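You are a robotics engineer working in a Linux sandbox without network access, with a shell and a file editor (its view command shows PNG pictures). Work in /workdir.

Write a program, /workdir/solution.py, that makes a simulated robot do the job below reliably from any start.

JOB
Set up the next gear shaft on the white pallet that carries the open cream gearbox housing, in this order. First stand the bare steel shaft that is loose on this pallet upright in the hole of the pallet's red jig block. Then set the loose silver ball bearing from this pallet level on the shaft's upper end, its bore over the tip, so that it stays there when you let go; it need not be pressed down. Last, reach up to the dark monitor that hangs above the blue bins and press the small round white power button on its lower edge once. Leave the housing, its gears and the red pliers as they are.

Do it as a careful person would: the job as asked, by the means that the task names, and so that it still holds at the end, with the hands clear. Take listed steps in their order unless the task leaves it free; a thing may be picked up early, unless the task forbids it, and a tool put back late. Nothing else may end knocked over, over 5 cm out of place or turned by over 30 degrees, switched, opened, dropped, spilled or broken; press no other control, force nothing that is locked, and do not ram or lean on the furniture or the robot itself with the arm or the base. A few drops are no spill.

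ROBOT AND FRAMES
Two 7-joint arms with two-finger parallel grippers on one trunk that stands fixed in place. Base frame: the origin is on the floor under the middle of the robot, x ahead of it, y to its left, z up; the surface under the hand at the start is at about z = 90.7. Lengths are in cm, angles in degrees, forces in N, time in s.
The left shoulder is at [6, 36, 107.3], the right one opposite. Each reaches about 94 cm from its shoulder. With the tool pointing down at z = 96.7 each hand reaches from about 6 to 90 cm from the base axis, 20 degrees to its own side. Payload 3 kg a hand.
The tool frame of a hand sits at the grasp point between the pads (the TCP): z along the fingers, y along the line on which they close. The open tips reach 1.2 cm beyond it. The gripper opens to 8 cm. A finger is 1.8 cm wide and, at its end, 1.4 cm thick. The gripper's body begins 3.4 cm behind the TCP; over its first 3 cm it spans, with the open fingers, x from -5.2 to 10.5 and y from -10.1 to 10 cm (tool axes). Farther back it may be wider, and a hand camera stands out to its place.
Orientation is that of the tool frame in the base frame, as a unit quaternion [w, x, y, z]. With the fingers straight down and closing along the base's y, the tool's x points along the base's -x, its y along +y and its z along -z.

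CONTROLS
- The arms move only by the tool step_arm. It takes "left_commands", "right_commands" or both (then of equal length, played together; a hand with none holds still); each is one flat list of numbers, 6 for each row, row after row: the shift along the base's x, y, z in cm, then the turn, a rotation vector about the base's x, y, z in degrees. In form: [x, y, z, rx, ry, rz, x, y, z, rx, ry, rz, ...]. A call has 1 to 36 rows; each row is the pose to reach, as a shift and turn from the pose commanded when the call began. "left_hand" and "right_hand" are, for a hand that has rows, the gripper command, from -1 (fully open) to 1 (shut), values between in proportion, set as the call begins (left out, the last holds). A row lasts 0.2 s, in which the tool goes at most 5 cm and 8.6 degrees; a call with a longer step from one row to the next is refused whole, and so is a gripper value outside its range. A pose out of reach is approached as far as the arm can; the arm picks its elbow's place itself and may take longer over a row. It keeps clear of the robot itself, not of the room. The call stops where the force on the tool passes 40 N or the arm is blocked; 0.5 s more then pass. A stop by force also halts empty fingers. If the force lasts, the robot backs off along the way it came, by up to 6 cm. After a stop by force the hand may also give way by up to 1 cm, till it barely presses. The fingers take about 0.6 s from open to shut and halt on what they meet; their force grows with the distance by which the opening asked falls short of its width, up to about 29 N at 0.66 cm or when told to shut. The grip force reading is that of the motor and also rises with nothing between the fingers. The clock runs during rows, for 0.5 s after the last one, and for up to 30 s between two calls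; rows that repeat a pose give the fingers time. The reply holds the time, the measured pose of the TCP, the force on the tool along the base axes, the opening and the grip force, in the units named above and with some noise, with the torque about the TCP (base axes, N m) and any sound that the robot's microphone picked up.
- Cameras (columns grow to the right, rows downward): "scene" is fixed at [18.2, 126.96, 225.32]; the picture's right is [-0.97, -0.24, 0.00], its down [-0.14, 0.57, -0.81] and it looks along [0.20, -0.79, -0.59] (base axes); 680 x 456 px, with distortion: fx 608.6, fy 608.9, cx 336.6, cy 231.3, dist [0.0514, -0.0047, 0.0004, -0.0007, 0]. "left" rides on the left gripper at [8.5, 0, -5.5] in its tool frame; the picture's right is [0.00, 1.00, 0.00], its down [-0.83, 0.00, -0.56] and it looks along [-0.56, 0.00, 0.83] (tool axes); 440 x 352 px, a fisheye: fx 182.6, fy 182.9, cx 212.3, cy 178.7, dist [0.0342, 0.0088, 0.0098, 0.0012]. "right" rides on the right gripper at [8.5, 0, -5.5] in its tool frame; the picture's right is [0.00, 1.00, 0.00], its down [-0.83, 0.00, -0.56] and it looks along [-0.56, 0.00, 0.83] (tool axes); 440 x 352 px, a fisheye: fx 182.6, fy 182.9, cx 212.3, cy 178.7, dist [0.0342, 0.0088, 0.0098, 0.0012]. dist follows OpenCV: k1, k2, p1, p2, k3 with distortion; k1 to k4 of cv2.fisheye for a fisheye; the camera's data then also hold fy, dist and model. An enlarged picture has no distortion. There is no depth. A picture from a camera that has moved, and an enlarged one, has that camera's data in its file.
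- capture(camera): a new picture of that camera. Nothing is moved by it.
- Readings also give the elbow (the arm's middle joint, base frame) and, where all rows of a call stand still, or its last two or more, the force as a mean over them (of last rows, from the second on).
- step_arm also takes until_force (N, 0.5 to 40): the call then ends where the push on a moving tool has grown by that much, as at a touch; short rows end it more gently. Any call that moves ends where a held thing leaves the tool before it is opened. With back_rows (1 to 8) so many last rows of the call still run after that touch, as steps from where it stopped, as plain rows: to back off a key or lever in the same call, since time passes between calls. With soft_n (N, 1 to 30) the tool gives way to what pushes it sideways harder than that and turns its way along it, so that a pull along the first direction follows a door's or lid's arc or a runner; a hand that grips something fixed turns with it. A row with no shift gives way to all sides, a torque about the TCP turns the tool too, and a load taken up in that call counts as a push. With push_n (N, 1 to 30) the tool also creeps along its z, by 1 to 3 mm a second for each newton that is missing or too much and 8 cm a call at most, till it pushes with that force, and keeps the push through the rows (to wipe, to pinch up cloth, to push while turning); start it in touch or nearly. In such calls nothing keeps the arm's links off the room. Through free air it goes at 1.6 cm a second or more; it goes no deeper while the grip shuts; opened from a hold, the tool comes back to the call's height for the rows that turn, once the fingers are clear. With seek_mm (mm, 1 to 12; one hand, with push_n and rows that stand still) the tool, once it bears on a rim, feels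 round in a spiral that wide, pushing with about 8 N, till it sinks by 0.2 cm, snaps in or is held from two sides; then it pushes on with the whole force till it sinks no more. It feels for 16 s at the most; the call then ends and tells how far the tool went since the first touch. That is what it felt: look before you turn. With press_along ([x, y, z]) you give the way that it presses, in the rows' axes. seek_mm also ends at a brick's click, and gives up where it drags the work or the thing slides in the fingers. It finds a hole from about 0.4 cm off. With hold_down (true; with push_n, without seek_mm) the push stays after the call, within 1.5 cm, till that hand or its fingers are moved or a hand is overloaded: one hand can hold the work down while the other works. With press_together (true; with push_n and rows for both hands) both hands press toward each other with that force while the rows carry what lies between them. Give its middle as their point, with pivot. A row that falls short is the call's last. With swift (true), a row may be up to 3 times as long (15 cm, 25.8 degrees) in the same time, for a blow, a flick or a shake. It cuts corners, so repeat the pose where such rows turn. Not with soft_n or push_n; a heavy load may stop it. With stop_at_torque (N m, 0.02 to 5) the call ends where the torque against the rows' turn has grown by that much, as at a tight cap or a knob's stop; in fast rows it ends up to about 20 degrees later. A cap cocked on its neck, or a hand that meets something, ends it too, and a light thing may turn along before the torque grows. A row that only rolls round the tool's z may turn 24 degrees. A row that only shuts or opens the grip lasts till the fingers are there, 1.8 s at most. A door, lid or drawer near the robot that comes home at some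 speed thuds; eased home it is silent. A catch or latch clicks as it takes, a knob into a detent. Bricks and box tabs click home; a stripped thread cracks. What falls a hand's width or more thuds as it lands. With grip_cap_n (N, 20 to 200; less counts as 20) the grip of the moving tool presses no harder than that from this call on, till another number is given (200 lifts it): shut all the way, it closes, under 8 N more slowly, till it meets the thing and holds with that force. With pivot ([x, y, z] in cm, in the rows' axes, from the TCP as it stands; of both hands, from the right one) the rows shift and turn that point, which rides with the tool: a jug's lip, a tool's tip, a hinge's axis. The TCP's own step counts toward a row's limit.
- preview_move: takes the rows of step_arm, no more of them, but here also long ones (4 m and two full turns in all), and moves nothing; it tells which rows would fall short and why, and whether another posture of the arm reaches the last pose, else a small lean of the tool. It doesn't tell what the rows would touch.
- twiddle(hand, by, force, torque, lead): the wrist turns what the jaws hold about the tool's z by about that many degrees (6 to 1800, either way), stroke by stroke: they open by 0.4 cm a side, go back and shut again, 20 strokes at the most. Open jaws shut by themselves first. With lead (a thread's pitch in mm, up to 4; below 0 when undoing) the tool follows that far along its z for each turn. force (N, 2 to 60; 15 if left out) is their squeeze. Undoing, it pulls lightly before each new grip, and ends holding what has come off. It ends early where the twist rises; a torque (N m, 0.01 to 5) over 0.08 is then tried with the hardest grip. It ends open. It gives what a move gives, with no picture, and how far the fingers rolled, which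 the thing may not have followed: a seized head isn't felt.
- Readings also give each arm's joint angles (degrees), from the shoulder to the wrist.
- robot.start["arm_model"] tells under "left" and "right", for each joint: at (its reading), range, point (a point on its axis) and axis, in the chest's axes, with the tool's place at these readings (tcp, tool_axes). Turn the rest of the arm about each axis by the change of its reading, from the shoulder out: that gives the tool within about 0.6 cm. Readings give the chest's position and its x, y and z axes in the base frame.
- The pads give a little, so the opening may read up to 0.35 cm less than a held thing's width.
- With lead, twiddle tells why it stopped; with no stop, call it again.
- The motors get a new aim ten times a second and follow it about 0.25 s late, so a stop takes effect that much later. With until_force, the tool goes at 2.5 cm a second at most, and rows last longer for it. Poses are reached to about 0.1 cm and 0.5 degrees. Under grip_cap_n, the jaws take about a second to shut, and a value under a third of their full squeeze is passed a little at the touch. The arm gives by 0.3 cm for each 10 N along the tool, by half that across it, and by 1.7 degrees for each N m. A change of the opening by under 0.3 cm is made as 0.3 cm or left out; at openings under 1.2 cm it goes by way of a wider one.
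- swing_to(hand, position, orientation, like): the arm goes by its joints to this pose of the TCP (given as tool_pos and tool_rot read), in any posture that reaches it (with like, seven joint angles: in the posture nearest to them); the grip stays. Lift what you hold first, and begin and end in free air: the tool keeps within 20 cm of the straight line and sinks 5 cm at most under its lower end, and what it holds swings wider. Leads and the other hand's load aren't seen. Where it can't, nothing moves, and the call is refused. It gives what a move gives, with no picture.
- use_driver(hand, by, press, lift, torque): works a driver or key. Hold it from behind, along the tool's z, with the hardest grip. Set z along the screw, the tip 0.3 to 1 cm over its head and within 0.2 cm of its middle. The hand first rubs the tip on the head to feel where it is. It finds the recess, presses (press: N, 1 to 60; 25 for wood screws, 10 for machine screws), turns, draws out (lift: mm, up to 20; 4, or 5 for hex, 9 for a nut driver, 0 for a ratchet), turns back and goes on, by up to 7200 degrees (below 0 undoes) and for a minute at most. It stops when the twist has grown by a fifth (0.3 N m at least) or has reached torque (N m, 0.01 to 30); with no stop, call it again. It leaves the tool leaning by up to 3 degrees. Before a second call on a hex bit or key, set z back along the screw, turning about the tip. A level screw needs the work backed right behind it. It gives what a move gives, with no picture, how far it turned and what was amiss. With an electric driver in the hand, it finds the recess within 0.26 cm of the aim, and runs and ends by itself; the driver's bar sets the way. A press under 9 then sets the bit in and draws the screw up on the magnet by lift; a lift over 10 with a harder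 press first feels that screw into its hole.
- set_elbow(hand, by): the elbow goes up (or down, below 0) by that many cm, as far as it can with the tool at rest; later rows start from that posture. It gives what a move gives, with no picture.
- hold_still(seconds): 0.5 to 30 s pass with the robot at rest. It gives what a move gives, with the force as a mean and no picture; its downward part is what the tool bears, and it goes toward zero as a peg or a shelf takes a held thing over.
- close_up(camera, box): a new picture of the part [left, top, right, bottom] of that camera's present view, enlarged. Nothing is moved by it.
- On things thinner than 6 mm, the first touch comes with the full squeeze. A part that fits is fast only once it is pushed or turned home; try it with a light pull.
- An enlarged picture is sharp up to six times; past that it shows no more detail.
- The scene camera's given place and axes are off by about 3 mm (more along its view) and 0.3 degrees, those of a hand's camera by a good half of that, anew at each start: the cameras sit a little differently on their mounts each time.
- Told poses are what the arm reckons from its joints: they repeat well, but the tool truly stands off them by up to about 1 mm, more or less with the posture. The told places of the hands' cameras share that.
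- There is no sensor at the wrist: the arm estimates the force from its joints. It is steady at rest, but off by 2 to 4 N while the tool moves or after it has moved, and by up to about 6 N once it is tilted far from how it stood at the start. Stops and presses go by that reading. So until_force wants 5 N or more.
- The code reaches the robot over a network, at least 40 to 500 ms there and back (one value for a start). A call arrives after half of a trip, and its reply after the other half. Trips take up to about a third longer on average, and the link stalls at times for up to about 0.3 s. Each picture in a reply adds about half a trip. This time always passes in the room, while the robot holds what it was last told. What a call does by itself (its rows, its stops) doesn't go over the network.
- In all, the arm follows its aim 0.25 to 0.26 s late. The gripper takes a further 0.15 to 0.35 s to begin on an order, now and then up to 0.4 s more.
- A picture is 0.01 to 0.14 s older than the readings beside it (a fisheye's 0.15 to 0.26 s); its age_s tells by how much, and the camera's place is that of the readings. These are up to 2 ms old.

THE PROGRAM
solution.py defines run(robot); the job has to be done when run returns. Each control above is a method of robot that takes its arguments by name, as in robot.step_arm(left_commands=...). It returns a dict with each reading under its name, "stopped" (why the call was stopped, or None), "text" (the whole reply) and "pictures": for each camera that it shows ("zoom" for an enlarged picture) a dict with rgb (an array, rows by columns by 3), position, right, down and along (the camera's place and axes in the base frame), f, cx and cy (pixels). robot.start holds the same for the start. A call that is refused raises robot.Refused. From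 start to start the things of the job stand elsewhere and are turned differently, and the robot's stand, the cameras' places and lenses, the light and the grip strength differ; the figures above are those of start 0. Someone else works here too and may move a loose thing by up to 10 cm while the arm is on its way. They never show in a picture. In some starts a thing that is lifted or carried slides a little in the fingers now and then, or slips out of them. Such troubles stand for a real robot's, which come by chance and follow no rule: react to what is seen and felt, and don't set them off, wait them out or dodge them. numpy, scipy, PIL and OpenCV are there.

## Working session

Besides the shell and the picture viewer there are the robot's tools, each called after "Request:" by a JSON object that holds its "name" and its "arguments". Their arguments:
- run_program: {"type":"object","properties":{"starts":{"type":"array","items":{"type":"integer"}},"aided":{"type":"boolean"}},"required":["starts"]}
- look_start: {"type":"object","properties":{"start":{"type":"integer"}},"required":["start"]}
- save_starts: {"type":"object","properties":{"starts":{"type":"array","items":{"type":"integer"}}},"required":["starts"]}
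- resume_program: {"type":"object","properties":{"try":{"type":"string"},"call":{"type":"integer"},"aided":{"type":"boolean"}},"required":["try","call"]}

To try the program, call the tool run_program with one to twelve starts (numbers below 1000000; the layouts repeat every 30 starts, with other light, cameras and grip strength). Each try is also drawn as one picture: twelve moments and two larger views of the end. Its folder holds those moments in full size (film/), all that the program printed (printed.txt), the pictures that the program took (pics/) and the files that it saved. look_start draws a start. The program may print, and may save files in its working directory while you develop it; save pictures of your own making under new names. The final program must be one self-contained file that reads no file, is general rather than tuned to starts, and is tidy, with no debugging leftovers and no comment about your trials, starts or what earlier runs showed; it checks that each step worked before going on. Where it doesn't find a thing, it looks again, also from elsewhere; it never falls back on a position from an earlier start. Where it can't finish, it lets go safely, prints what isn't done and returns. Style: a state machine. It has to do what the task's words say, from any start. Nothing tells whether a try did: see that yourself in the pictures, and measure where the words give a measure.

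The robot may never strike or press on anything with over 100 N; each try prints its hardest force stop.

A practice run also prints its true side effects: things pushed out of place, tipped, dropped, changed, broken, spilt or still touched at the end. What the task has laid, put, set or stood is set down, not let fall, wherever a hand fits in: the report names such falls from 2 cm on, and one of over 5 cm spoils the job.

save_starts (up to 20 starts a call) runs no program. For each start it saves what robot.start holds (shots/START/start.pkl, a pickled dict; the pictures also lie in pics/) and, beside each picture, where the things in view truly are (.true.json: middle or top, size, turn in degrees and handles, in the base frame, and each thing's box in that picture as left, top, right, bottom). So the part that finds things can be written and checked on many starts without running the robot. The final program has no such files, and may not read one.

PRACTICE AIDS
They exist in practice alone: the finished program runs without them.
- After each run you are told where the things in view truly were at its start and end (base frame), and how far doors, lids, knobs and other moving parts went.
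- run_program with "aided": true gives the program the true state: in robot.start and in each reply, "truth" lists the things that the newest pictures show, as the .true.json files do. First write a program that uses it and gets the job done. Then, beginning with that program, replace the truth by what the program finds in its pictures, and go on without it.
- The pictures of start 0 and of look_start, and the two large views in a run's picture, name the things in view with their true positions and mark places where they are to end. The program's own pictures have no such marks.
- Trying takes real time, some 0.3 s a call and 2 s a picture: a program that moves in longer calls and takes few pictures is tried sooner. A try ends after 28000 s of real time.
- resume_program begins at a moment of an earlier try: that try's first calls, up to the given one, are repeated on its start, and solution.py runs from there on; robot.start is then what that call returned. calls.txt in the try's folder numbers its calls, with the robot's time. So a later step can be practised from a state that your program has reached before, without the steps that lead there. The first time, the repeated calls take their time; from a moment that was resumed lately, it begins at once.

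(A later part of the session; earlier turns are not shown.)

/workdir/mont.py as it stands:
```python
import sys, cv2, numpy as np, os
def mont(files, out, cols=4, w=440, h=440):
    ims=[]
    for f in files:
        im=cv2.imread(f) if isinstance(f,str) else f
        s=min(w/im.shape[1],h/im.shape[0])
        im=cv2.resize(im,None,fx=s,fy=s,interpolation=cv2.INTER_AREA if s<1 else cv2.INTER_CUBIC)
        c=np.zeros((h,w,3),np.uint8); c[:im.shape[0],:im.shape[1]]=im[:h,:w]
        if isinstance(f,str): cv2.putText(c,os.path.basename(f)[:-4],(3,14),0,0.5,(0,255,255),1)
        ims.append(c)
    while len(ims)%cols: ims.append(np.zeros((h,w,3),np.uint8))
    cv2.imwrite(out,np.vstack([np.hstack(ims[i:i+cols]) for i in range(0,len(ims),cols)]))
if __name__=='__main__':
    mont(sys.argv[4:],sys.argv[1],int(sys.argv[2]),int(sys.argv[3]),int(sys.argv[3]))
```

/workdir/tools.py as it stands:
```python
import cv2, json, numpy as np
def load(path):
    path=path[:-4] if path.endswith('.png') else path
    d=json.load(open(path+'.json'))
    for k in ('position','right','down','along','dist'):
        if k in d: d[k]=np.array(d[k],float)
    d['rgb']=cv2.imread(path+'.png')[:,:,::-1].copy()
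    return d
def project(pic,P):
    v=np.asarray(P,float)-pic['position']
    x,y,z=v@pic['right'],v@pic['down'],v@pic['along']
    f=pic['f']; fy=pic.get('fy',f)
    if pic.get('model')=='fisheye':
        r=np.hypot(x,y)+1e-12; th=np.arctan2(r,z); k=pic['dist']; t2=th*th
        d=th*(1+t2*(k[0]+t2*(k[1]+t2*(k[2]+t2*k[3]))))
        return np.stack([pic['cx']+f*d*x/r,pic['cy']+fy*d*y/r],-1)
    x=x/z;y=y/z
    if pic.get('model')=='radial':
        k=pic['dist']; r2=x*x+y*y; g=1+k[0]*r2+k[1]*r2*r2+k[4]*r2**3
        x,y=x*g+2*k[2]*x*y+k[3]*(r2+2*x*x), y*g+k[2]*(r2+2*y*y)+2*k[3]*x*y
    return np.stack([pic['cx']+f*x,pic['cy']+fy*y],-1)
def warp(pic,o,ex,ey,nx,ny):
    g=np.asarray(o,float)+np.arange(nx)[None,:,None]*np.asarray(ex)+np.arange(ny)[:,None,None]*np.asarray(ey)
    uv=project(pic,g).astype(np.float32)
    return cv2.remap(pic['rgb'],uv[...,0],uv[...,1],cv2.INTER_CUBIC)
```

```bash
cd /workdir && cat src/f_job.py
```

```text
# ---------------------------------------------------------------- the job

class Part(namedtuple("Part", "name edges placed_edges blocks width length grips slant base_edges seat mouth hover")):
    """A thing to be placed.

    grips: pitches of the tool against the part, each with the TCP's height on it, in order of preference
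    slant: the slant from which it is best looked at
    seat:  its height in the end, in the frame of its base, which is the thing it is put in or on
    mouth: how far above the seat it may first touch the base
    hover: how far above the seat it leaves the base in view
    """

    def middle(self, pose):
        return along(pose, self.length / 2)


SHAFT = Part("shaft", shaft_edges, seated_shaft_edges, SHAFT_BLOCKS, SHAFT_WIDTH, SHAFT_LENGTH,
             grips=[(0, 7.9), (-20, 7.7), (20, 7.7), (45, 6.9), (-65, 6.9)], slant=27,
             base_edges=jig_edges, seat=-HOLE_DEPTH, mouth=HOLE_DEPTH, hover=HOLE_DEPTH + 3.0)
BEARING = Part("bearing", bearing_edges, bearing_edges, BEARING_BLOCKS, BEARING_WIDTH, BEARING_HEIGHT,
               grips=[(0, 1.2), (-20, 1.2), (20, 1.2), (-35, 1.2), (35, 1.2)], slant=12,
               base_edges=seated_shaft_edges, seat=SHAFT_SEAT, mouth=SHAFT_LENGTH - SHAFT_SEAT, hover=4.6)

STEPS = ["stand the shaft in the jig", "set the bearing on the shaft", "press the monitor's power button"]
SURE = 0.6  # the support from which a fit to close pictures is trusted
LIKELY = 0.45  # the same for a wide picture
GRIP_PLAY = 1.6  # how much wider than the part the fingers are opened
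MAX_SETBACKS = 7  # for each step


class State(Enum):
    SURVEY = "survey"
    FIND_PART = "find_part"
    PICK_PART = "pick_part"
    PLACE_PART = "place_part"
    CHECK_PART = "check_part"
    FIND_BUTTON = "find_button"
    PRESS_BUTTON = "press_button"
    RECOVER = "recover"
    GIVE_UP = "give_up"
    PARK = "park"
    END = None


class Job:
    """The state machine. Each state is a method that returns the next state or raises a Setback."""

    def __init__(self, robot):
        self.robot = robot
        self.hands = [Hand(robot, "right"), Hand(robot, "left")]
        self.hand = self.hands[0]
        self.steps_done = 0
        self.setbacks = 0
        self.pallet = self.housing = self.jig = self.button = None
        self.places = {}  # the pose of each part that has been seen and is not in the hand, by name
        self.clutter = np.zeros((0, 3))
        self.load = None  # the pose of the held part in the tool's frame
        self.taken_from = None

    def run(self):
        state = State.SURVEY
        while state is not State.END:
            try:
                state = getattr(self, state.value)()
            except (Setback, self.robot.Refused) as trouble:
                print(f"Setback in {state.name}: {trouble}")
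                self.setbacks += 1
                state = {State.GIVE_UP: State.PARK, State.PARK: State.END}.get(state, State.RECOVER)
        for step in STEPS[self.steps_done:]:
            print("Not done:", step)

    @property
    def part(self):
        return (SHAFT, BEARING, None, None)[self.steps_done]

    @property
    def base(self):
        return self.jig if self.part is SHAFT else self.places[SHAFT.name]

    # ------------------------------------------------------------ states

    def survey(self):
        """Finds the pallet by its housing, and the jig on it."""
        for hand in self.hands:
            hand.move(hand.rest)
        for back, aside in ((0, 0), (0, -14), (0, 14), (6, 0)):
            self.hand.move(tool_pose(WORK_AREA + [-back, aside, 34], pitch=-10))
            view = self.hand.look(WORK_AREA + [0, aside, 0], 30)
            housing = spot_housing(view)
            if housing.support < LIKELY:
                continue
            pallet = spot_pallet(view, housing.pose)
            if pallet.support < LIKELY:
                continue
            self.housing, self.pallet = (upright(pose.origin, azimuth(pose.axes[:, 0])) for pose in (housing.pose, pallet.pose))
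            self.find_jig(view)
            self.calibrate()
            return State.FIND_PART
        raise Setback("the pallet with the open housing is not in sight")

    def find_part(self):
        """Searches wide pictures for the loose part, and measures it from close by."""
        part = self.part
        self.places.pop(part.name, None)
        for view in self.overviews():
            spotted = self.spot_part(view)
            if spotted.support < LIKELY:
                continue
            self.take_hand_for(tool_pose(along(spotted.pose, part.length)), tool_pose(along(self.base, part.seat + 8)))
            if self.examine(part.edges, spotted.pose):
                return State.PICK_PART
        raise Setback(f"the {part.name} is not in sight")

    def pick_part(self):
        part, hand = self.part, self.hand
        grasp = self.plan_grasp()
        hand.set_opening(part.width + GRIP_PLAY)
        self.travel(shifted(grasp, 6.5 * UP))
        self.confirm_part_unmoved()
        hand.move(grasp, 0.5, until_force=TOUCH)
        self.confirm_part_unmoved()
        hand.set_opening(0.0)
        if abs(hand.opening - part.width) > 0.45:
            hand.set_opening(part.width + GRIP_PLAY)
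            raise Setback(f"the fingers did not close on the {part.name}")
        self.taken_from = self.places.pop(part.name)
        self.load = relative(hand.pose, self.taken_from)
        return State.PLACE_PART

    def place_part(self):
        """Lines the part up over its base, lowers it until it bears, and lets go once it is seen to be home."""
        part, hand = self.part, self.hand
        self.line_up()
        home = self.plan_placing()
        hand.settle(shifted(home, (part.mouth + 0.5) * UP))
        hand.feel_towards(shifted(home, -0.4 * UP))
        held = self.measure_load(hand.look(along(compose(hand.pose, self.load), part.length * 0.7), 6))
        if held.origin[2] - along(self.base, part.seat)[2] > 0.3:
            hand.move(shifted(home, part.hover * UP), 1.0)
            raise Setback(f"the {part.name} stopped short of its seat")
        self.let_go()
        return State.CHECK_PART

    def check_part(self):
        """Looks whether the part stands where it belongs with the hand away."""
        part = self.part
        seat = upright(along(self.base, part.seat))
        if not self.examine(part.placed_edges, seat):
            print(f"The {part.name} is not on its seat; searching for it.")
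            return State.FIND_PART
        pose = self.places[part.name]
        if lean(pose) > 5 or flat_distance(pose.origin, seat.origin) > 0.35 or abs(pose.origin[2] - seat.origin[2]) > 0.45:
            self.setbacks += 1
            return State.PICK_PART if self.setbacks <= MAX_SETBACKS else State.GIVE_UP
        self.steps_done, self.setbacks, self.taken_from = self.steps_done + 1, 0, None
        return State.FIND_PART if self.part else State.FIND_BUTTON

    def find_button(self):
        expected = self.pallet.origin + MONITOR_FROM_PALLET
        self.take_hand_for(tool_pose(expected, pitch=100))
        hand = self.hand
        self.travel(self.ready_pose())
        for yaw, aside in ((0, 0), (-15, 0), (15, 0), (0, 14), (0, -14)):
            target = expected + [0, aside, 0]
            hand.move(hand.viewpoint(target, yaw, 33, 120, 90))
            view = hand.look(target, 15)
            button = spot_button(view, target)
            if button.support < 0.75:
                continue
            views = [view]
            for side, distance in ((-15, 28), (20, 21)):
                hand.move(hand.viewpoint(button.pose.origin, yaw + side * hand.outward, distance, 118, 90))
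                views.append(hand.look(button.pose.origin, 6))
                button = refit_button(views, button.pose)
                if button.support < 0.75:
                    break
            else:
                self.button = button.pose
                return State.PRESS_BUTTON
        raise Setback("the power button is not in sight")

    def press_button(self):
        """Pushes the button square on with the shut fingers and backs off in the same move."""
        hand = self.hand
        hand.set_opening(0.0)
        hand.move(self.before_button(9.0))
        views = [hand.look(self.button.origin, 5)]
        hand.move(self.before_button(3.0), 1.0, until_force=TOUCH)
        views.append(hand.look(self.button.origin, 4.5))
        seen = fit(views, button_edges, self.button, Freedom(0.3, 0.3, 1.0, 1.0), 0.2)
        if seen.support < SURE:
            raise Setback("the power button is not in front of the fingers")
        self.button = seen.pose
        hand.settle(self.before_button(0.8))
        push = [self.before_button(gap) for gap in np.arange(0.6, -0.9, -0.2)]
        hand.step(push + [self.before_button(gap) for gap in (0.2, 1.2, 2.2)], until_force=TOUCH + 1, back_rows=3)
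        if "click" not in hand.said:
            raise Setback("the power button did not click")
        self.steps_done += 1
        return State.PARK

    def recover(self):
        """Picks the job up again after a setback."""
        if self.setbacks > MAX_SETBACKS:
            return State.GIVE_UP
        if self.jig is None or not self.hands[0].calibrated:
            return State.SURVEY
        if self.part is None:
            self.leave_monitor()
            return State.FIND_BUTTON
        if self.load is not None and self.holds():
            return State.PLACE_PART
        self.load = None
        return State.FIND_PART if self.taken_from is None else State.CHECK_PART

    def give_up(self):
        """Puts a held part back where it was taken from."""
        if self.load is not None and self.holds():
            spot = compose(self.taken_from, relative(self.load, upright([0, 0, 0])))
            self.travel(shifted(spot, 2.5 * UP))
            self.hand.feel_towards(shifted(spot, -0.5 * UP))
            self.let_go()
        return State.PARK

    def park(self):
        self.leave_monitor()
        self.rest_hand()
        return State.END

    # ------------------------------------------------------------ looking

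    def overviews(self):
        """Wide pictures of the pallet, each from another side."""
        for ahead, twist in ((6, 0), (6, 90), (6, -90), (-6, 0), (12, 0)):
            hand, target = self.hand, to_world(self.pallet, [ahead, 0, 0])
            self.travel(hand.viewpoint(target, hand.middle_yaw(target) + twist, 30, 12))
            yield hand.look(target, 21)

    def jig_model(self):
        return filled_jig_edges if self.steps_done else jig_edges

    def find_jig(self, view):
        for view in itertools.chain([view], self.overviews()):
            found = spot_jig(view, self.pallet, self.jig_model())
            if found.support >= SURE:
                self.move_jig(found.pose)
                return
        raise Setback("the jig is not in sight")

    def move_jig(self, pose):
        self.jig = upright(pose.origin, azimuth(pose.axes[:, 0]))
        if self.steps_done:
            self.places[SHAFT.name] = shifted(self.jig, SHAFT.seat * UP)

    def calibrate(self):
        """Finds how the camera sits on the hand, from the jig as seen with the hand turned and pitched both ways."""
        hand, model = self.hand, self.jig_model()
        for _ in range(3):
            views, middle = [], hand.middle_yaw(self.jig.origin)
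            for twist, pitch in ((-90, 0), (0, 30), (0, -25), (90, 0)):
                self.travel(hand.viewpoint(self.jig.origin, middle - twist * hand.outward, 22, 15 + 0.7 * pitch, pitch))
                views.append(hand.look(self.jig.origin, 9))
            found = fit(views, model, self.jig, Freedom(1.0, 0.5, 0.2, 3.0), 0.6, hand.mount)
            if min(support(view, model, found.pose) for view in views) >= SURE:
                hand.mount, hand.calibrated = found.mount, True
                rise = found.pose.origin[2] - JIG_SIZE[2] - self.pallet.origin[2]
                self.pallet = shifted(self.pallet, rise * UP)
                self.housing = shifted(self.housing, (self.pallet.origin[2] + HOUSING_HEIGHT - self.housing.origin[2]) * UP)
                self.move_jig(found.pose)
                return
            self.find_jig(next(self.overviews()))
        raise Setback("the camera cannot be calibrated on the jig")

    def spot_part(self, view):
        """The likeliest place of the loose part in a wide picture."""
        part = self.part
        guesses = [guess for guess in scan(view, part.edges, self.pallet, 19, yawed(0))
                   if on_pallet(self.pallet, guess.origin, -1.0)
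                   and clearance([along(guess, 0.7)], self.obstacles()) > 0.3]
        return best_fit([view], part.edges, guesses[:8], ON_PALLET, 0.2)

    def examine(self, model, guess):
        """Measures the part from two sides, notes its place, and tells whether it was there."""
        part, hand, views = self.part, self.hand, []
        target = part.middle(guess)
        middle = hand.middle_yaw(target)
        first = np.clip(hand.yaw_and_tilt(hand.pose)[0], middle - 120, middle + 120)
        for yaw in (first, first + (90 if first < middle else -90)):
            self.travel(hand.viewpoint(target, yaw, min(22, self.pallet.origin[2] + 27 - target[2]), part.slant))
            views.append(hand.look(target, 7.5))
        nearby = scan(views[-1], model, upright(guess.origin), 1.2, [guess.axes], 0.1)
        found = best_fit(views, model, [guess] + nearby[:1], FREE)
        if min(support(view, model, found.pose) for view in views) < LIKELY or found.support < SURE:
            return False
        self.places[part.name] = found.pose
        if part is BEARING:
            self.clutter = np.vstack([clutter_round(view, self.pallet, part.middle(found.pose), 2.9) for view in views])
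        return True

    def confirm_part_unmoved(self):
        part, pose = self.part, self.places[self.part.name]
        seen = fit([self.hand.look(part.middle(pose), 6.5)], part.placed_edges, pose, STANDING, 0.15)
        if seen.support < SURE or flat_distance(part.middle(seen.pose), part.middle(pose)) > 0.35:
            raise Setback(f"the {part.name} is no longer where it was seen")

    def measure_load(self, view):
        """Finds the held part in a picture, even if it has slid or swung between the pads, and returns its pose."""
        part, tool = self.part, self.hand.pose
        if not self.holds():
            raise Setback(f"the {part.name} has left the fingers")
        expected = compose(tool, self.load)
        found = fit([view], part.placed_edges, expected, FREE, 0.15)
        if found.support < 0.75:
            guesses = [expected]
            for angle in range(-48, 49, 6):
                swung = compose(Pose(tool.origin, tool.axes @ turn("y", angle)), self.load)
                guesses += scan(view, part.placed_edges, Pose(swung.origin, tool.axes @ turn("x", 90)), 1.8, [swung.axes], 0.15)
            found = best_fit([view], part.placed_edges, guesses, FREE, 0.2)
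        if found.support < SURE:
            raise Setback(f"the {part.name} cannot be made out between the fingers")
        self.load = relative(tool, found.pose)
        return found.pose

    # ------------------------------------------------------------ moving

    def holds(self):
        return self.hand.opening > 1.0

    def obstacles(self, without=None):
        things = [(self.pallet, STATION_BLOCKS), (self.housing, HOUSING_BLOCKS), (self.jig, JIG_BLOCKS)]
        things += [(self.places.get(part.name), part.blocks) for part in (SHAFT, BEARING) if part is not without]
        return [(pose, blocks) for pose, blocks in things if pose is not None]

    def travel(self, goal):
        """Goes to the goal straight, or else over the lowest level at which hand and load stay clear."""
        hand, obstacles = self.hand, self.obstacles()
        points, stride = np.vstack([HAND_SKIN, finger_skin(hand.opening)]), 4.0
        if self.load is not None:
            points, stride = np.vstack([points, to_world(self.load, skin(self.part.blocks, 1.0))]), 2.0

        def is_clear(start, end):
            swept = np.vstack([to_world(pose, points) for pose in [start] + hand.route(start, end, 2.0)])
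            return clearance(swept, obstacles) > 1.3 and swept[:, 2].min() > self.pallet.origin[2] + 2.5

        if is_clear(hand.pose, goal):
            return hand.move(goal, stride)
        for level in max(hand.pose.origin[2], goal.origin[2]) + np.arange(20):
            start, end = (shifted(pose, (level - pose.origin[2]) * UP) for pose in (hand.pose, goal))
            if is_clear(start, end):
                return hand.follow(hand.route(hand.pose, start, 1.5) + [start] + hand.route(start, end, stride)
                                   + [end] + hand.route(end, goal, 1.5))
        raise Setback("there is no clear way")

    def ready_pose(self):
        """Over the pallet, and far enough back for the wrist to rise past the monitor."""
        return tool_pose(self.pallet.origin + [0, 8 * self.hand.outward, 25])

    def rest_hand(self):
        if self.pallet is not None and self.hand.miss(self.hand.rest) > 2:
            self.travel(self.ready_pose())
        self.hand.move(self.hand.rest)

    def take_hand_for(self, *poses):
        """Changes hands if the one at work would have to stretch for these poses and the other less so."""
        def stretch(hand):
            return max(hand.stretch(pose) for pose in poses)

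        other = min(self.hands, key=stretch)
        if other is not self.hand and stretch(self.hand) > FULL_STRETCH - 5:
            self.rest_hand()
            self.hand = other
            other.move(self.ready_pose())
        if not self.hand.calibrated:
            self.calibrate()

    def plan_grasp(self):
        """The tool's pose on the part that leaves the most room, with no more pitch than is needed."""
        part, hand, pose = self.part, self.hand, self.places[self.part.name]
        fingers, obstacles, floor = finger_skin(part.width + GRIP_PLAY), self.obstacles(part), self.pallet.origin[2]
        clutter = cKDTree(self.clutter[:, :2])
        best_merit, best = -np.inf, None
        for pitch, height in part.grips:
            for spin in range(0, 360, 5):
                grasp = compose(pose, tool_pose(height * UP, spin, pitch))
                lift = max(0.0, floor + 0.25 - to_world(grasp, fingers)[:, 2].min())
                grasp = shifted(grasp, lift * UP)
                tips, body = to_world(grasp, fingers), to_world(grasp, HAND_SKIN)
                if lift > 0.65 or body[:, 2].min() < floor + 0.6 or not hand.reaches(shifted(grasp, 6.5 * UP)):
                    continue
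                room = clearance(np.vstack([points + rise * UP for points in (tips, body) for rise in (0, 3)]), obstacles)
                low = tips[tips[:, 2] < floor + 1.6]
                if len(low) and clutter.n:
                    room = min(room, clutter.query(low[:, :2])[0].min())
                merit = min(room, 1.5) - abs(pitch) / 30 - hand.twist(grasp) / 1000
                if room > 0.15 and merit > best_merit:
                    best_merit, best = merit, grasp
            if best_merit > 0.7:
                break
        if best is None:
            raise Setback(f"there is no room to grasp the {part.name}")
        return best

    def plan_placing(self):
        """The tool's pose that has the held part upright on its seat, turned as little as leaves room."""
        part, hand = self.part, self.hand
        points = np.vstack([HAND_SKIN, finger_skin(part.width + GRIP_PLAY)])
        obstacles = self.obstacles(SHAFT)
        level = aligning(hand.pose.axes @ self.load.axes[:, 2], UP) @ hand.pose.axes
        for needed in (1.5, 0.4):
            for spin in sorted(range(-180, 180, 10), key=abs):
                axes = turn("z", spin) @ level
                home = Pose(along(self.base, part.seat) - axes @ self.load.origin, axes)
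                if hand.reaches(shifted(home, part.hover * UP)) and clearance(to_world(home, points), obstacles) > needed:
                    return home
        raise Setback(f"there is no room to set the {part.name} down")

    def line_up(self):
        """Hovers over the base until one picture shows both it and the held part where they are thought to be."""
        part, hand = self.part, self.hand
        for _ in range(5):
            self.travel(shifted(self.plan_placing(), part.hover * UP))
            mouth = along(self.base, part.seat + part.mouth)
            view = hand.look((mouth + hand.pose.origin) / 2 + (1.5 if part is SHAFT else -1.0) * UP, 8)
            held = self.measure_load(view)
            base = fit([view], part.base_edges, self.base, ON_PALLET if part is SHAFT else Freedom(1.0, 0.1, 1.0, 1.0), 0.25)
            if base.support < LIKELY:
                self.find_jig(view)
                continue
            if part is SHAFT:
                self.move_jig(base.pose)
            else:
                self.places[SHAFT.name] = base.pose
            if lean(held) < 2 and flat_distance(held.origin, along(self.base, part.seat)) < 0.5:
                return
        raise Setback(f"the {part.name} cannot be lined up")

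    def let_go(self):
        part, hand = self.part, self.hand
        hand.set_opening(part.width + GRIP_PLAY)
        self.places[part.name], self.load = compose(hand.pose, self.load), None
        hand.move(shifted(hand.pose, 6.5 * UP), 1.0)

    def before_button(self, gap):
        """The tool's pose square to the button with this gap before the finger tips and the camera below."""
        x, y, z = self.button.axes.T
        return Pose(along(self.button, gap + FINGER_TIP), np.column_stack([-y, -x, -z]))

    def leave_monitor(self):
        hand = self.hand
        if self.part is None and angle_between(hand.pose.axes[:, 2], -UP) > 60:
            hand.move(shifted(hand.pose, -6 * hand.pose.axes[:, 2]), 2.0)
            hand.move(tool_pose(self.ready_pose().origin + [4, 0, 18], pitch=80))
            hand.move(self.ready_pose())


def refit_button(views, guess):
    """Fits the button to all views, starting from places along the first one's line of sight."""
    sight = unit(guess.origin - views[0].camera.origin)
    guesses = [shifted(guess, depth * sight) for depth in np.arange(-6, 6.1, 0.25)]
    guesses.sort(key=lambda pose: -support(views[-1], button_edges, pose))
    return best_fit(views, button_edges, [guess] + guesses[:4], FREE, 0.4)


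def run(robot):
    Job(robot).run()
```

```bash
cd /workdir && cat src/z_debug.py brief.py fits.py dev.py; ls runs/010_start4 | head -30
```

```text
# ---- dev only
import builtins, time as _time, traceback as _tb
_LOG = open('log.txt', 'w')
np.set_printoptions(precision=2, suppress=True, linewidth=200)
def log(*a): builtins.print(*a, file=_LOG, flush=True)
def print(*a): log('PRINT', *a); builtins.print(*a)
_truth = {}
def _tr(r):
    for t in r.get('truth', []) or []:
        if t['name'] in ('steel shaft', "near jig's hole", 'ball bearing', 'monitor power button'):
            new = (t.get('centre', t.get('top')), t.get('tilt'))
            if _truth.get(t['name']) != new: log('      TRUTH', t['name'], *new)
            _truth[t['name']] = new
_n = [0]
_note = Hand.note
def note(self, r):
    _note(self, r)
    y, t = self.yaw_and_tilt(self.pose)
    extra = [l for l in r['text'].split('\n') if not l.startswith(('left_', 'right_', 'chest', 'clock', 'left joints', 'right joints'))] if r is not self.robot.start else ''
    log('   ', _n[0], 't=%.1f' % r['clock'], self.side[0], self.pose.origin, 'yaw %.0f tilt %.1f' % (y, np.degrees(np.linalg.norm(t))), 'open', self.opening, 'F', r[self.side + '_contact_force'], r['stopped'] or '', extra or '')
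Hand.note = note
_step = Hand.step
def step(self, *a, **k):
    _n[0] += 1; _step(self, *a, **k)
Hand.step = step
_depth = [0]; _pics = [0]
def _draw(views, model, f, tag):
    if f.pose is None: return
    ims = []
    for view in views:
        im = np.clip(view.rgb, 0, 255).astype(np.uint8)[:, :, ::-1].copy()
        for u, v in view.edges(model, f.pose)[1]:
            if abs(u) < 2000 and abs(v) < 2000: cv2.circle(im, (int(round(u * 16)), int(round(v * 16))), 8, (0, 255, 0), -1, cv2.LINE_AA, 4)
        ims.append(im)
    _pics[0] += 1
    cv2.imwrite('fit%02d_%s.jpg' % (_pics[0], model.__name__[:-6]), np.hstack(ims))
def _wrap(name):
    f0 = globals()[name]
    def f(views, model, *a, **k):
        _depth[0] += 1
        try: r = f0(views, model, *a, **k)
        finally: _depth[0] -= 1
        if not _depth[0]:
            if DRAW: _draw(views, model, r, name)
            log('      fit%02d' % _pics[0], model.__name__, len(views), None if r.pose is None else (r.pose.origin, 'lean %.1f' % lean(r.pose)), 'support %.2f' % r.support, [round(support(v, model, r.pose), 2) for v in views] if len(views) > 1 and r.pose is not None else '', '' if r.mount is None else (r.mount[:3], np.degrees(r.mount[3:])))
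        return r
    globals()[name] = f
DRAW = True
_wrap('fit'); _wrap('best_fit')
def _wrapm(name):
    f0 = getattr(Job, name)
    def f(self, *a, **k):
        log('STATE' if name in [s.value for s in State] else '  >', name, self.part and self.part.name); t = _time.process_time()
        r = f0(self, *a, **k)
        if isinstance(r, Pose): log('  <', name, r.origin, 'yaw %.0f' % self.hand.yaw_and_tilt(r)[0], 'tilt %.0f' % angle_between(r.axes[:, 2], -UP), 'load', None if self.load is None else (self.load.origin, self.load.axes[:, 2]), '%.1fs' % (_time.process_time() - t))
        return r
    setattr(Job, name, f)
for _m in [s.value for s in State if s.value] + ['calibrate', 'plan_grasp', 'measure_load', 'find_jig']: _wrapm(_m)
class _R:
    def __init__(s, r): s.r = r; s.start = r.start; s.Refused = r.Refused; _tr(r.start)
    def __getattr__(s, k): return getattr(s.r, k)
    def close_up(s, **k):
        _n[0] += 1; r = s.r.close_up(**k); log('   ', _n[0], 'look'); _tr(r); return r
def run(robot):
    try: Job(_R(robot)).run()
    except Exception:
        log(_tb.format_exc()); raise
import sys,re,glob
for R in sorted(glob.glob('runs/%s_start*'%sys.argv[1]),key=lambda r:int(r.split('start')[1])):
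    L=open(R+'/log.txt').read().split('\n')
    print('==',R,[l for l in L if ' t=' in l][-1].split()[1], 'looks',sum('look' in l for l in L))
    for l in L:
        if re.search(sys.argv[2] if len(sys.argv)>2 else r'PRINT|jig_edges 4|heard|Traceback|Error',l): print('  ',re.sub(r'array|stopped in row.*?heard','',l.strip())[:230])
import sys,glob,cv2,numpy as np
from mont import mont
R=sys.argv[1]; lo,hi=(int(sys.argv[2]),int(sys.argv[3])) if len(sys.argv)>3 else (0,999)
size=int(sys.argv[4]) if len(sys.argv)>4 else 270
ims=[]
for f in sorted(glob.glob(R+'/fit*.jpg'),key=lambda f:int(f.split('/fit')[1].split('_')[0])):
    n=int(f.split('/fit')[1].split('_')[0])
    if lo<=n<=hi:
        im=cv2.imread(f)
        for k in range(im.shape[1]//440):
            t=im[:,k*440:(k+1)*440].copy(); cv2.putText(t,str(n),(3,30),0,1,(0,255,255),2); ims.append(t)
mont(ims,'view/a.png',1900//size,size,size)
import glob, time, sys, json, re, os
exec(''.join(open(f).read() for f in sorted(glob.glob('/workdir/src/[a-y]_*.py'))))
from tools import load
from mont import mont
Z6=np.zeros(6)
def V(f,mount=Z6): return View(load(f),mount)
def draw(view, *mp, scale=1):
    im=np.clip(view.rgb,0,255).astype(np.uint8)[:,:,::-1].copy()
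    if scale!=1: im=cv2.resize(im,None,fx=scale,fy=scale,interpolation=cv2.INTER_CUBIC)
    for model,pose in zip(mp[::2],mp[1::2]):
        for u,v in view.edges(model,pose)[1]:
            cv2.circle(im,(int(round(((u+.5)*scale-.5)*16)),int(round(((v+.5)*scale-.5)*16))),int(8*scale),(0,255,0),-1,cv2.LINE_AA,4)
    return im
np.set_printoptions(precision=3,suppress=True,linewidth=160)
calls.txt
film
film.png
fit01_housing.jpg
fit02_pallet.jpg
fit03_jig.jpg
fit04_jig.jpg
fit05_shaft.jpg
fit06_shaft.jpg
fit07_seated_shaft.jpg
fit08_seated_shaft.jpg
fit09_seated_shaft.jpg
fit10_jig.jpg
fit11_seated_shaft.jpg
fit12_seated_shaft.jpg
fit13_jig.jpg
fit14_seated_shaft.jpg
fit15_seated_shaft.jpg
fit16_bearing.jpg
fit17_filled_jig.jpg
fit18_bearing.jpg
fit19_bearing.jpg
fit20_bearing.jpg
fit21_bearing.jpg
fit22_seated_shaft.jpg
fit23_bearing.jpg
fit24_bearing.jpg
fit25_button.jpg
fit26_button.jpg
fit27_button.jpg
```

```bash
cd /workdir && cat runs/010_start10/log.txt | cut -c1-220 | head -30; echo ------; cat runs/010_start8/log.txt | cut -c1-220 | head -90
```

```text
      TRUTH steel shaft [45.1, -15.4, 97.4] 0
      TRUTH near jig's hole [56.7, -16.4, 92.8] None
      TRUTH ball bearing [56.1, 4.6, 92.7] 0
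      TRUTH monitor power button [72.0, -7.7, 146.6] None
    0 t=0.0 r [ 57.33 -36.   130.61] yaw 0 tilt 0.0 open 7.99 F [0.0, 0.0, 0.0]  
    0 t=0.0 l [ 57.37  35.97 130.66] yaw 0 tilt 0.2 open 7.99 F [0.0, 0.0, 0.0]  
STATE survey shaft
    1 t=2.0 r [ 43.93 -37.99 121.28] yaw 0 tilt 0.0 open 7.99 F [1.7, 1.3, 0.7]  
    2 t=4.2 l [ 43.95  38.03 121.3 ] yaw 0 tilt 0.3 open 7.99 F [-0.2, -1.5, 1.2]  
    3 t=7.4 r [ 46.03  -0.99 126.01] yaw -0 tilt 9.9 open 7.99 F [0.1, -0.6, -0.1]  
    4 look
      fit01 housing_edges 1 (array([34.29, -8.99, 99.6 ]), 'lean 1.8') support 0.82  
      fit02 pallet_edges 1 (array([42.11, -5.77, 91.96]), 'lean 0.3') support 0.84  
  > find_jig shaft
      fit03 jig_edges 1 (array([ 56.62, -16.49,  95.63]), 'lean 0.0') support 0.91  
  > calibrate shaft
PRINT Setback in SURVEY: there is no clear way
STATE recover shaft
STATE survey shaft
    5 t=11.6 r [ 43.99 -38.05 121.33] yaw 0 tilt 0.1 open 7.99 F [1.5, 1.8, -0.2]  
    6 t=12.9 l [ 44.02  38.   121.28] yaw 0 tilt 0.3 open 7.99 F [-1.9, -0.8, 1.8]  
    7 t=16.0 r [ 46.    -0.96 125.94] yaw 0 tilt 10.3 open 7.99 F [-0.4, -1.8, 0.3]  
    8 look
      fit04 housing_edges 1 (array([34.32, -9.02, 99.64]), 'lean 1.7') support 0.78  
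      fit05 pallet_edges 1 (array([42.16, -5.83, 91.98]), 'lean 0.4') support 0.84  
  > find_jig shaft
      fit06 jig_edges 1 (array([ 56.64, -16.51,  95.66]), 'lean 0.1') support 0.90  
  > calibrate shaft
PRINT Setback in SURVEY: there is no clear way
STATE recover shaft
------
      TRUTH steel shaft [64.8, -3.9, 97.4] 0
      TRUTH near jig's hole [56.8, -1.4, 92.8] None
      TRUTH ball bearing [60.5, 8.8, 92.7] 0
    0 t=0.0 r [ 57.31 -35.99 130.61] yaw 0 tilt 0.0 open 8.02 F [0.0, 0.0, 0.0]  
    0 t=0.0 l [ 57.32  36.02 130.6 ] yaw 0 tilt 0.0 open 8.02 F [0.0, 0.0, 0.0]  
STATE survey shaft
    1 t=2.0 r [ 44.   -37.98 121.32] yaw 0 tilt 0.0 open 8.02 F [0.2, 0.5, 1.2]  
    2 t=4.0 l [ 43.98  38.02 121.27] yaw 0 tilt 0.0 open 8.02 F [0.9, -1.4, 0.1]  
    3 t=7.1 r [ 45.97  -0.94 125.98] yaw -0 tilt 10.1 open 8.02 F [0.5, -0.8, -0.3]  
    4 look
      fit01 housing_edges 1 (array([39.24,  0.87, 99.72]), 'lean 1.3') support 0.81  
      fit02 pallet_edges 1 (array([47.02,  4.09, 92.02]), 'lean 0.1') support 1.00  
  > find_jig shaft
      fit03 jig_edges 1 (array([56.54, -1.51, 95.69]), 'lean 0.1') support 0.89  
  > calibrate shaft
    5 t=9.7 r [ 59.33  -2.15 111.44] yaw -10 tilt 0.3 open 8.02 F [0.8, 0.7, -0.2]  
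    6 look
    7 t=14.5 r [ 55.98  -4.27 112.9 ] yaw 79 tilt 30.2 open 8.02 F [1.3, 0.4, 0.8]  
    8 look
    9 t=17.4 r [ 57.74   4.7  109.14] yaw 79 tilt 25.2 open 8.02 F [2.1, 0.5, 0.2]  
    10 look
    11 t=22.1 r [ 53.83  -0.97 111.34] yaw 169 tilt 0.3 open 8.02 F [0.7, 0.8, 0.8]  
    12 look
      fit04 jig_edges 4 (array([56.76, -1.35, 95.71]), 'lean 0.0') support 0.92 [0.97, 0.9, 0.91, 0.91] (array([0.08, 0.12, 0.08]), array([-0.09,  0.07,  0.13]))
STATE find_part shaft
    13 t=26.0 r [ 53.21   6.34 115.87] yaw 85 tilt 0.3 open 8.02 F [0.3, -0.9, 0.0]  
    14 look
      fit05 shaft_edges 1 (array([58.31,  5.95, 92.03]), 'lean 0.1') support 0.45  
    15 t=28.1 r [ 58.27   4.58 111.14] yaw 86 tilt 0.3 open 8.02 F [0.5, -0.5, 0.4]  
    16 look
    17 t=31.9 r [ 56.95   6.01 111.18] yaw -5 tilt 0.5 open 8.02 F [1.3, 0.0, -0.1]  
    18 look
      fit06 shaft_edges 2 (array([57.82,  5.46, 91.92]), 'lean 1.4') support 0.17 [0.13, 0.21] 
    19 t=37.8 r [ 51.29   4.47 115.48] yaw 161 tilt 0.2 open 8.02 F [1.4, 0.1, 0.3]  
    20 t=39.2 r [ 50.72   4.29 115.85] yaw 175 tilt 0.1 open 8.02 F [1.0, -0.3, -0.6]  
    21 look
      fit07 shaft_edges 1 (array([60.12,  7.55, 92.1 ]), 'lean 0.3') support 0.61  
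    22 t=41.7 r [ 61.41   7.45 111.06] yaw 175 tilt 0.1 open 8.02 F [-0.2, -0.3, 0.9]  
    23 look
    24 t=45.6 r [ 60.04   6.2  111.19] yaw 86 tilt 0.3 open 8.02 F [1.5, 0.9, 0.8]  
    25 look
      fit08 shaft_edges 2 (array([59.78,  6.95, 91.84]), 'lean 5.9') support 0.22 [0.1, 0.34] 
    26 t=49.6 r [ 55.23   3.92 115.89] yaw -4 tilt 0.0 open 8.02 F [1.3, 0.4, 0.2]  
    27 look
      fit09 shaft_edges 1 (array([56.74,  7.69, 92.06]), 'lean 0.1') support 0.47  
    28 t=51.7 r [ 55.43   7.79 111.13] yaw -4 tilt 0.0 open 8.02 F [0.8, -0.8, 0.6]  
    29 look
    30 t=55.6 r [ 56.75   6.31 111.11] yaw 86 tilt 0.2 open 8.02 F [-0.4, 0.6, 1.5]  
    31 look
      fit10 shaft_edges 2 (array([57.57,  8.05, 91.24]), 'lean 1.8') support 0.17 [0.23, 0.11] 
    32 t=58.0 r [ 40.84   6.36 115.86] yaw 94 tilt 0.1 open 8.02 F [1.1, -0.2, 0.5]  
    33 look
      fit11 shaft_edges 1 (array([55.4 ,  6.11, 92.08]), 'lean 0.1') support 0.33  
    34 t=60.7 r [ 59.31   6.26 115.8 ] yaw 82 tilt 0.3 open 8.02 F [-0.3, 0.1, -0.3]  
    35 look
      fit12 shaft_edges 1 (array([59.91,  6.03, 91.98]), 'lean 0.2') support 0.61  
    36 t=62.8 r [ 59.75   4.72 111.17] yaw 82 tilt 0.5 open 8.02 F [0.5, -0.5, 0.8]  
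    37 look
    38 t=66.7 r [ 61.28   5.9  111.06] yaw 172 tilt 0.5 open 8.02 F [-0.4, 0.0, 0.5]  
    39 look
      fit13 shaft_edges 2 (array([60.08,  6.33, 92.06]), 'lean 3.7') support 0.20 [0.3, 0.1] 
PRINT Setback in FIND_PART: the shaft is not in sight
STATE recover shaft
STATE find_part shaft
    40 t=70.8 r [ 53.25   6.27 115.92] yaw 86 tilt 0.4 open 8.02 F [1.1, -0.4, 0.9]  
    41 look
      fit14 shaft_edges 1 (array([58.38,  5.91, 92.03]), 'lean 0.2') support 0.42  
    42 t=75.2 r [ 50.81   4.27 115.82] yaw 175 tilt 0.5 open 8.02 F [0.5, 0.8, 0.4]  
    43 look
      fit15 shaft_edges 1 (array([60.13,  7.54, 92.12]), 'lean 0.3') support 0.60  
    44 t=77.5 r [ 61.34   7.43 111.15] yaw 175 tilt 0.2 open 8.02 F [-0.4, 0.4, -0.4]  
    45 look
    46 t=81.5 r [ 60.09   6.23 111.12] yaw 86 tilt 0.2 open 8.02 F [2.4, 0.8, -0.2]  
    47 look
      fit16 shaft_edges 2 (array([60.24,  6.29, 92.27]), 'lean 1.4') support 0.23 [0.11, 0.34] 
    48 t=85.5 r [ 55.26   3.93 115.86] yaw -5 tilt 0.3 open 8.02 F [2.0, 0.9, -0.7]  
    49 look
      fit17 shaft_edges 1 (array([56.78,  7.72, 92.04]), 'lean 0.0') support 0.45  
    50 t=90.2 r [ 40.85   6.34 115.86] yaw 94 tilt 0.4 open 8.02 F [0.2, 0.2, -1.0]  
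    51 look
      fit18 shaft_edges 1 (array([32.3 ,  3.07, 92.05]), 'lean 0.3') support 0.36  
    52 t=92.8 r [ 59.36   6.32 115.79] yaw 82 tilt 0.0 open 8.02 F [-0.2, 0.7, 1.6]  
    53 look
      fit19 shaft_edges 1 (array([59.85,  6.07, 91.99]), 'lean 0.2') support 0.58  
    54 t=94.9 r [ 59.67   4.7  111.23] yaw 82 tilt 0.2 open 8.02 F [-0.4, 0.6, 1.0]  
    55 look
    56 t=98.8 r [ 61.26   5.87 111.09] yaw 172 tilt 0.3 open 8.02 F [-1.3, 0.0, 0.7]  
    57 look
      fit20 shaft_edges 2 (array([60.08,  6.26, 91.91]), 'lean 2.6') support 0.20 [0.31, 0.1] 
PRINT Setback in FIND_PART: the shaft is not in sight
```

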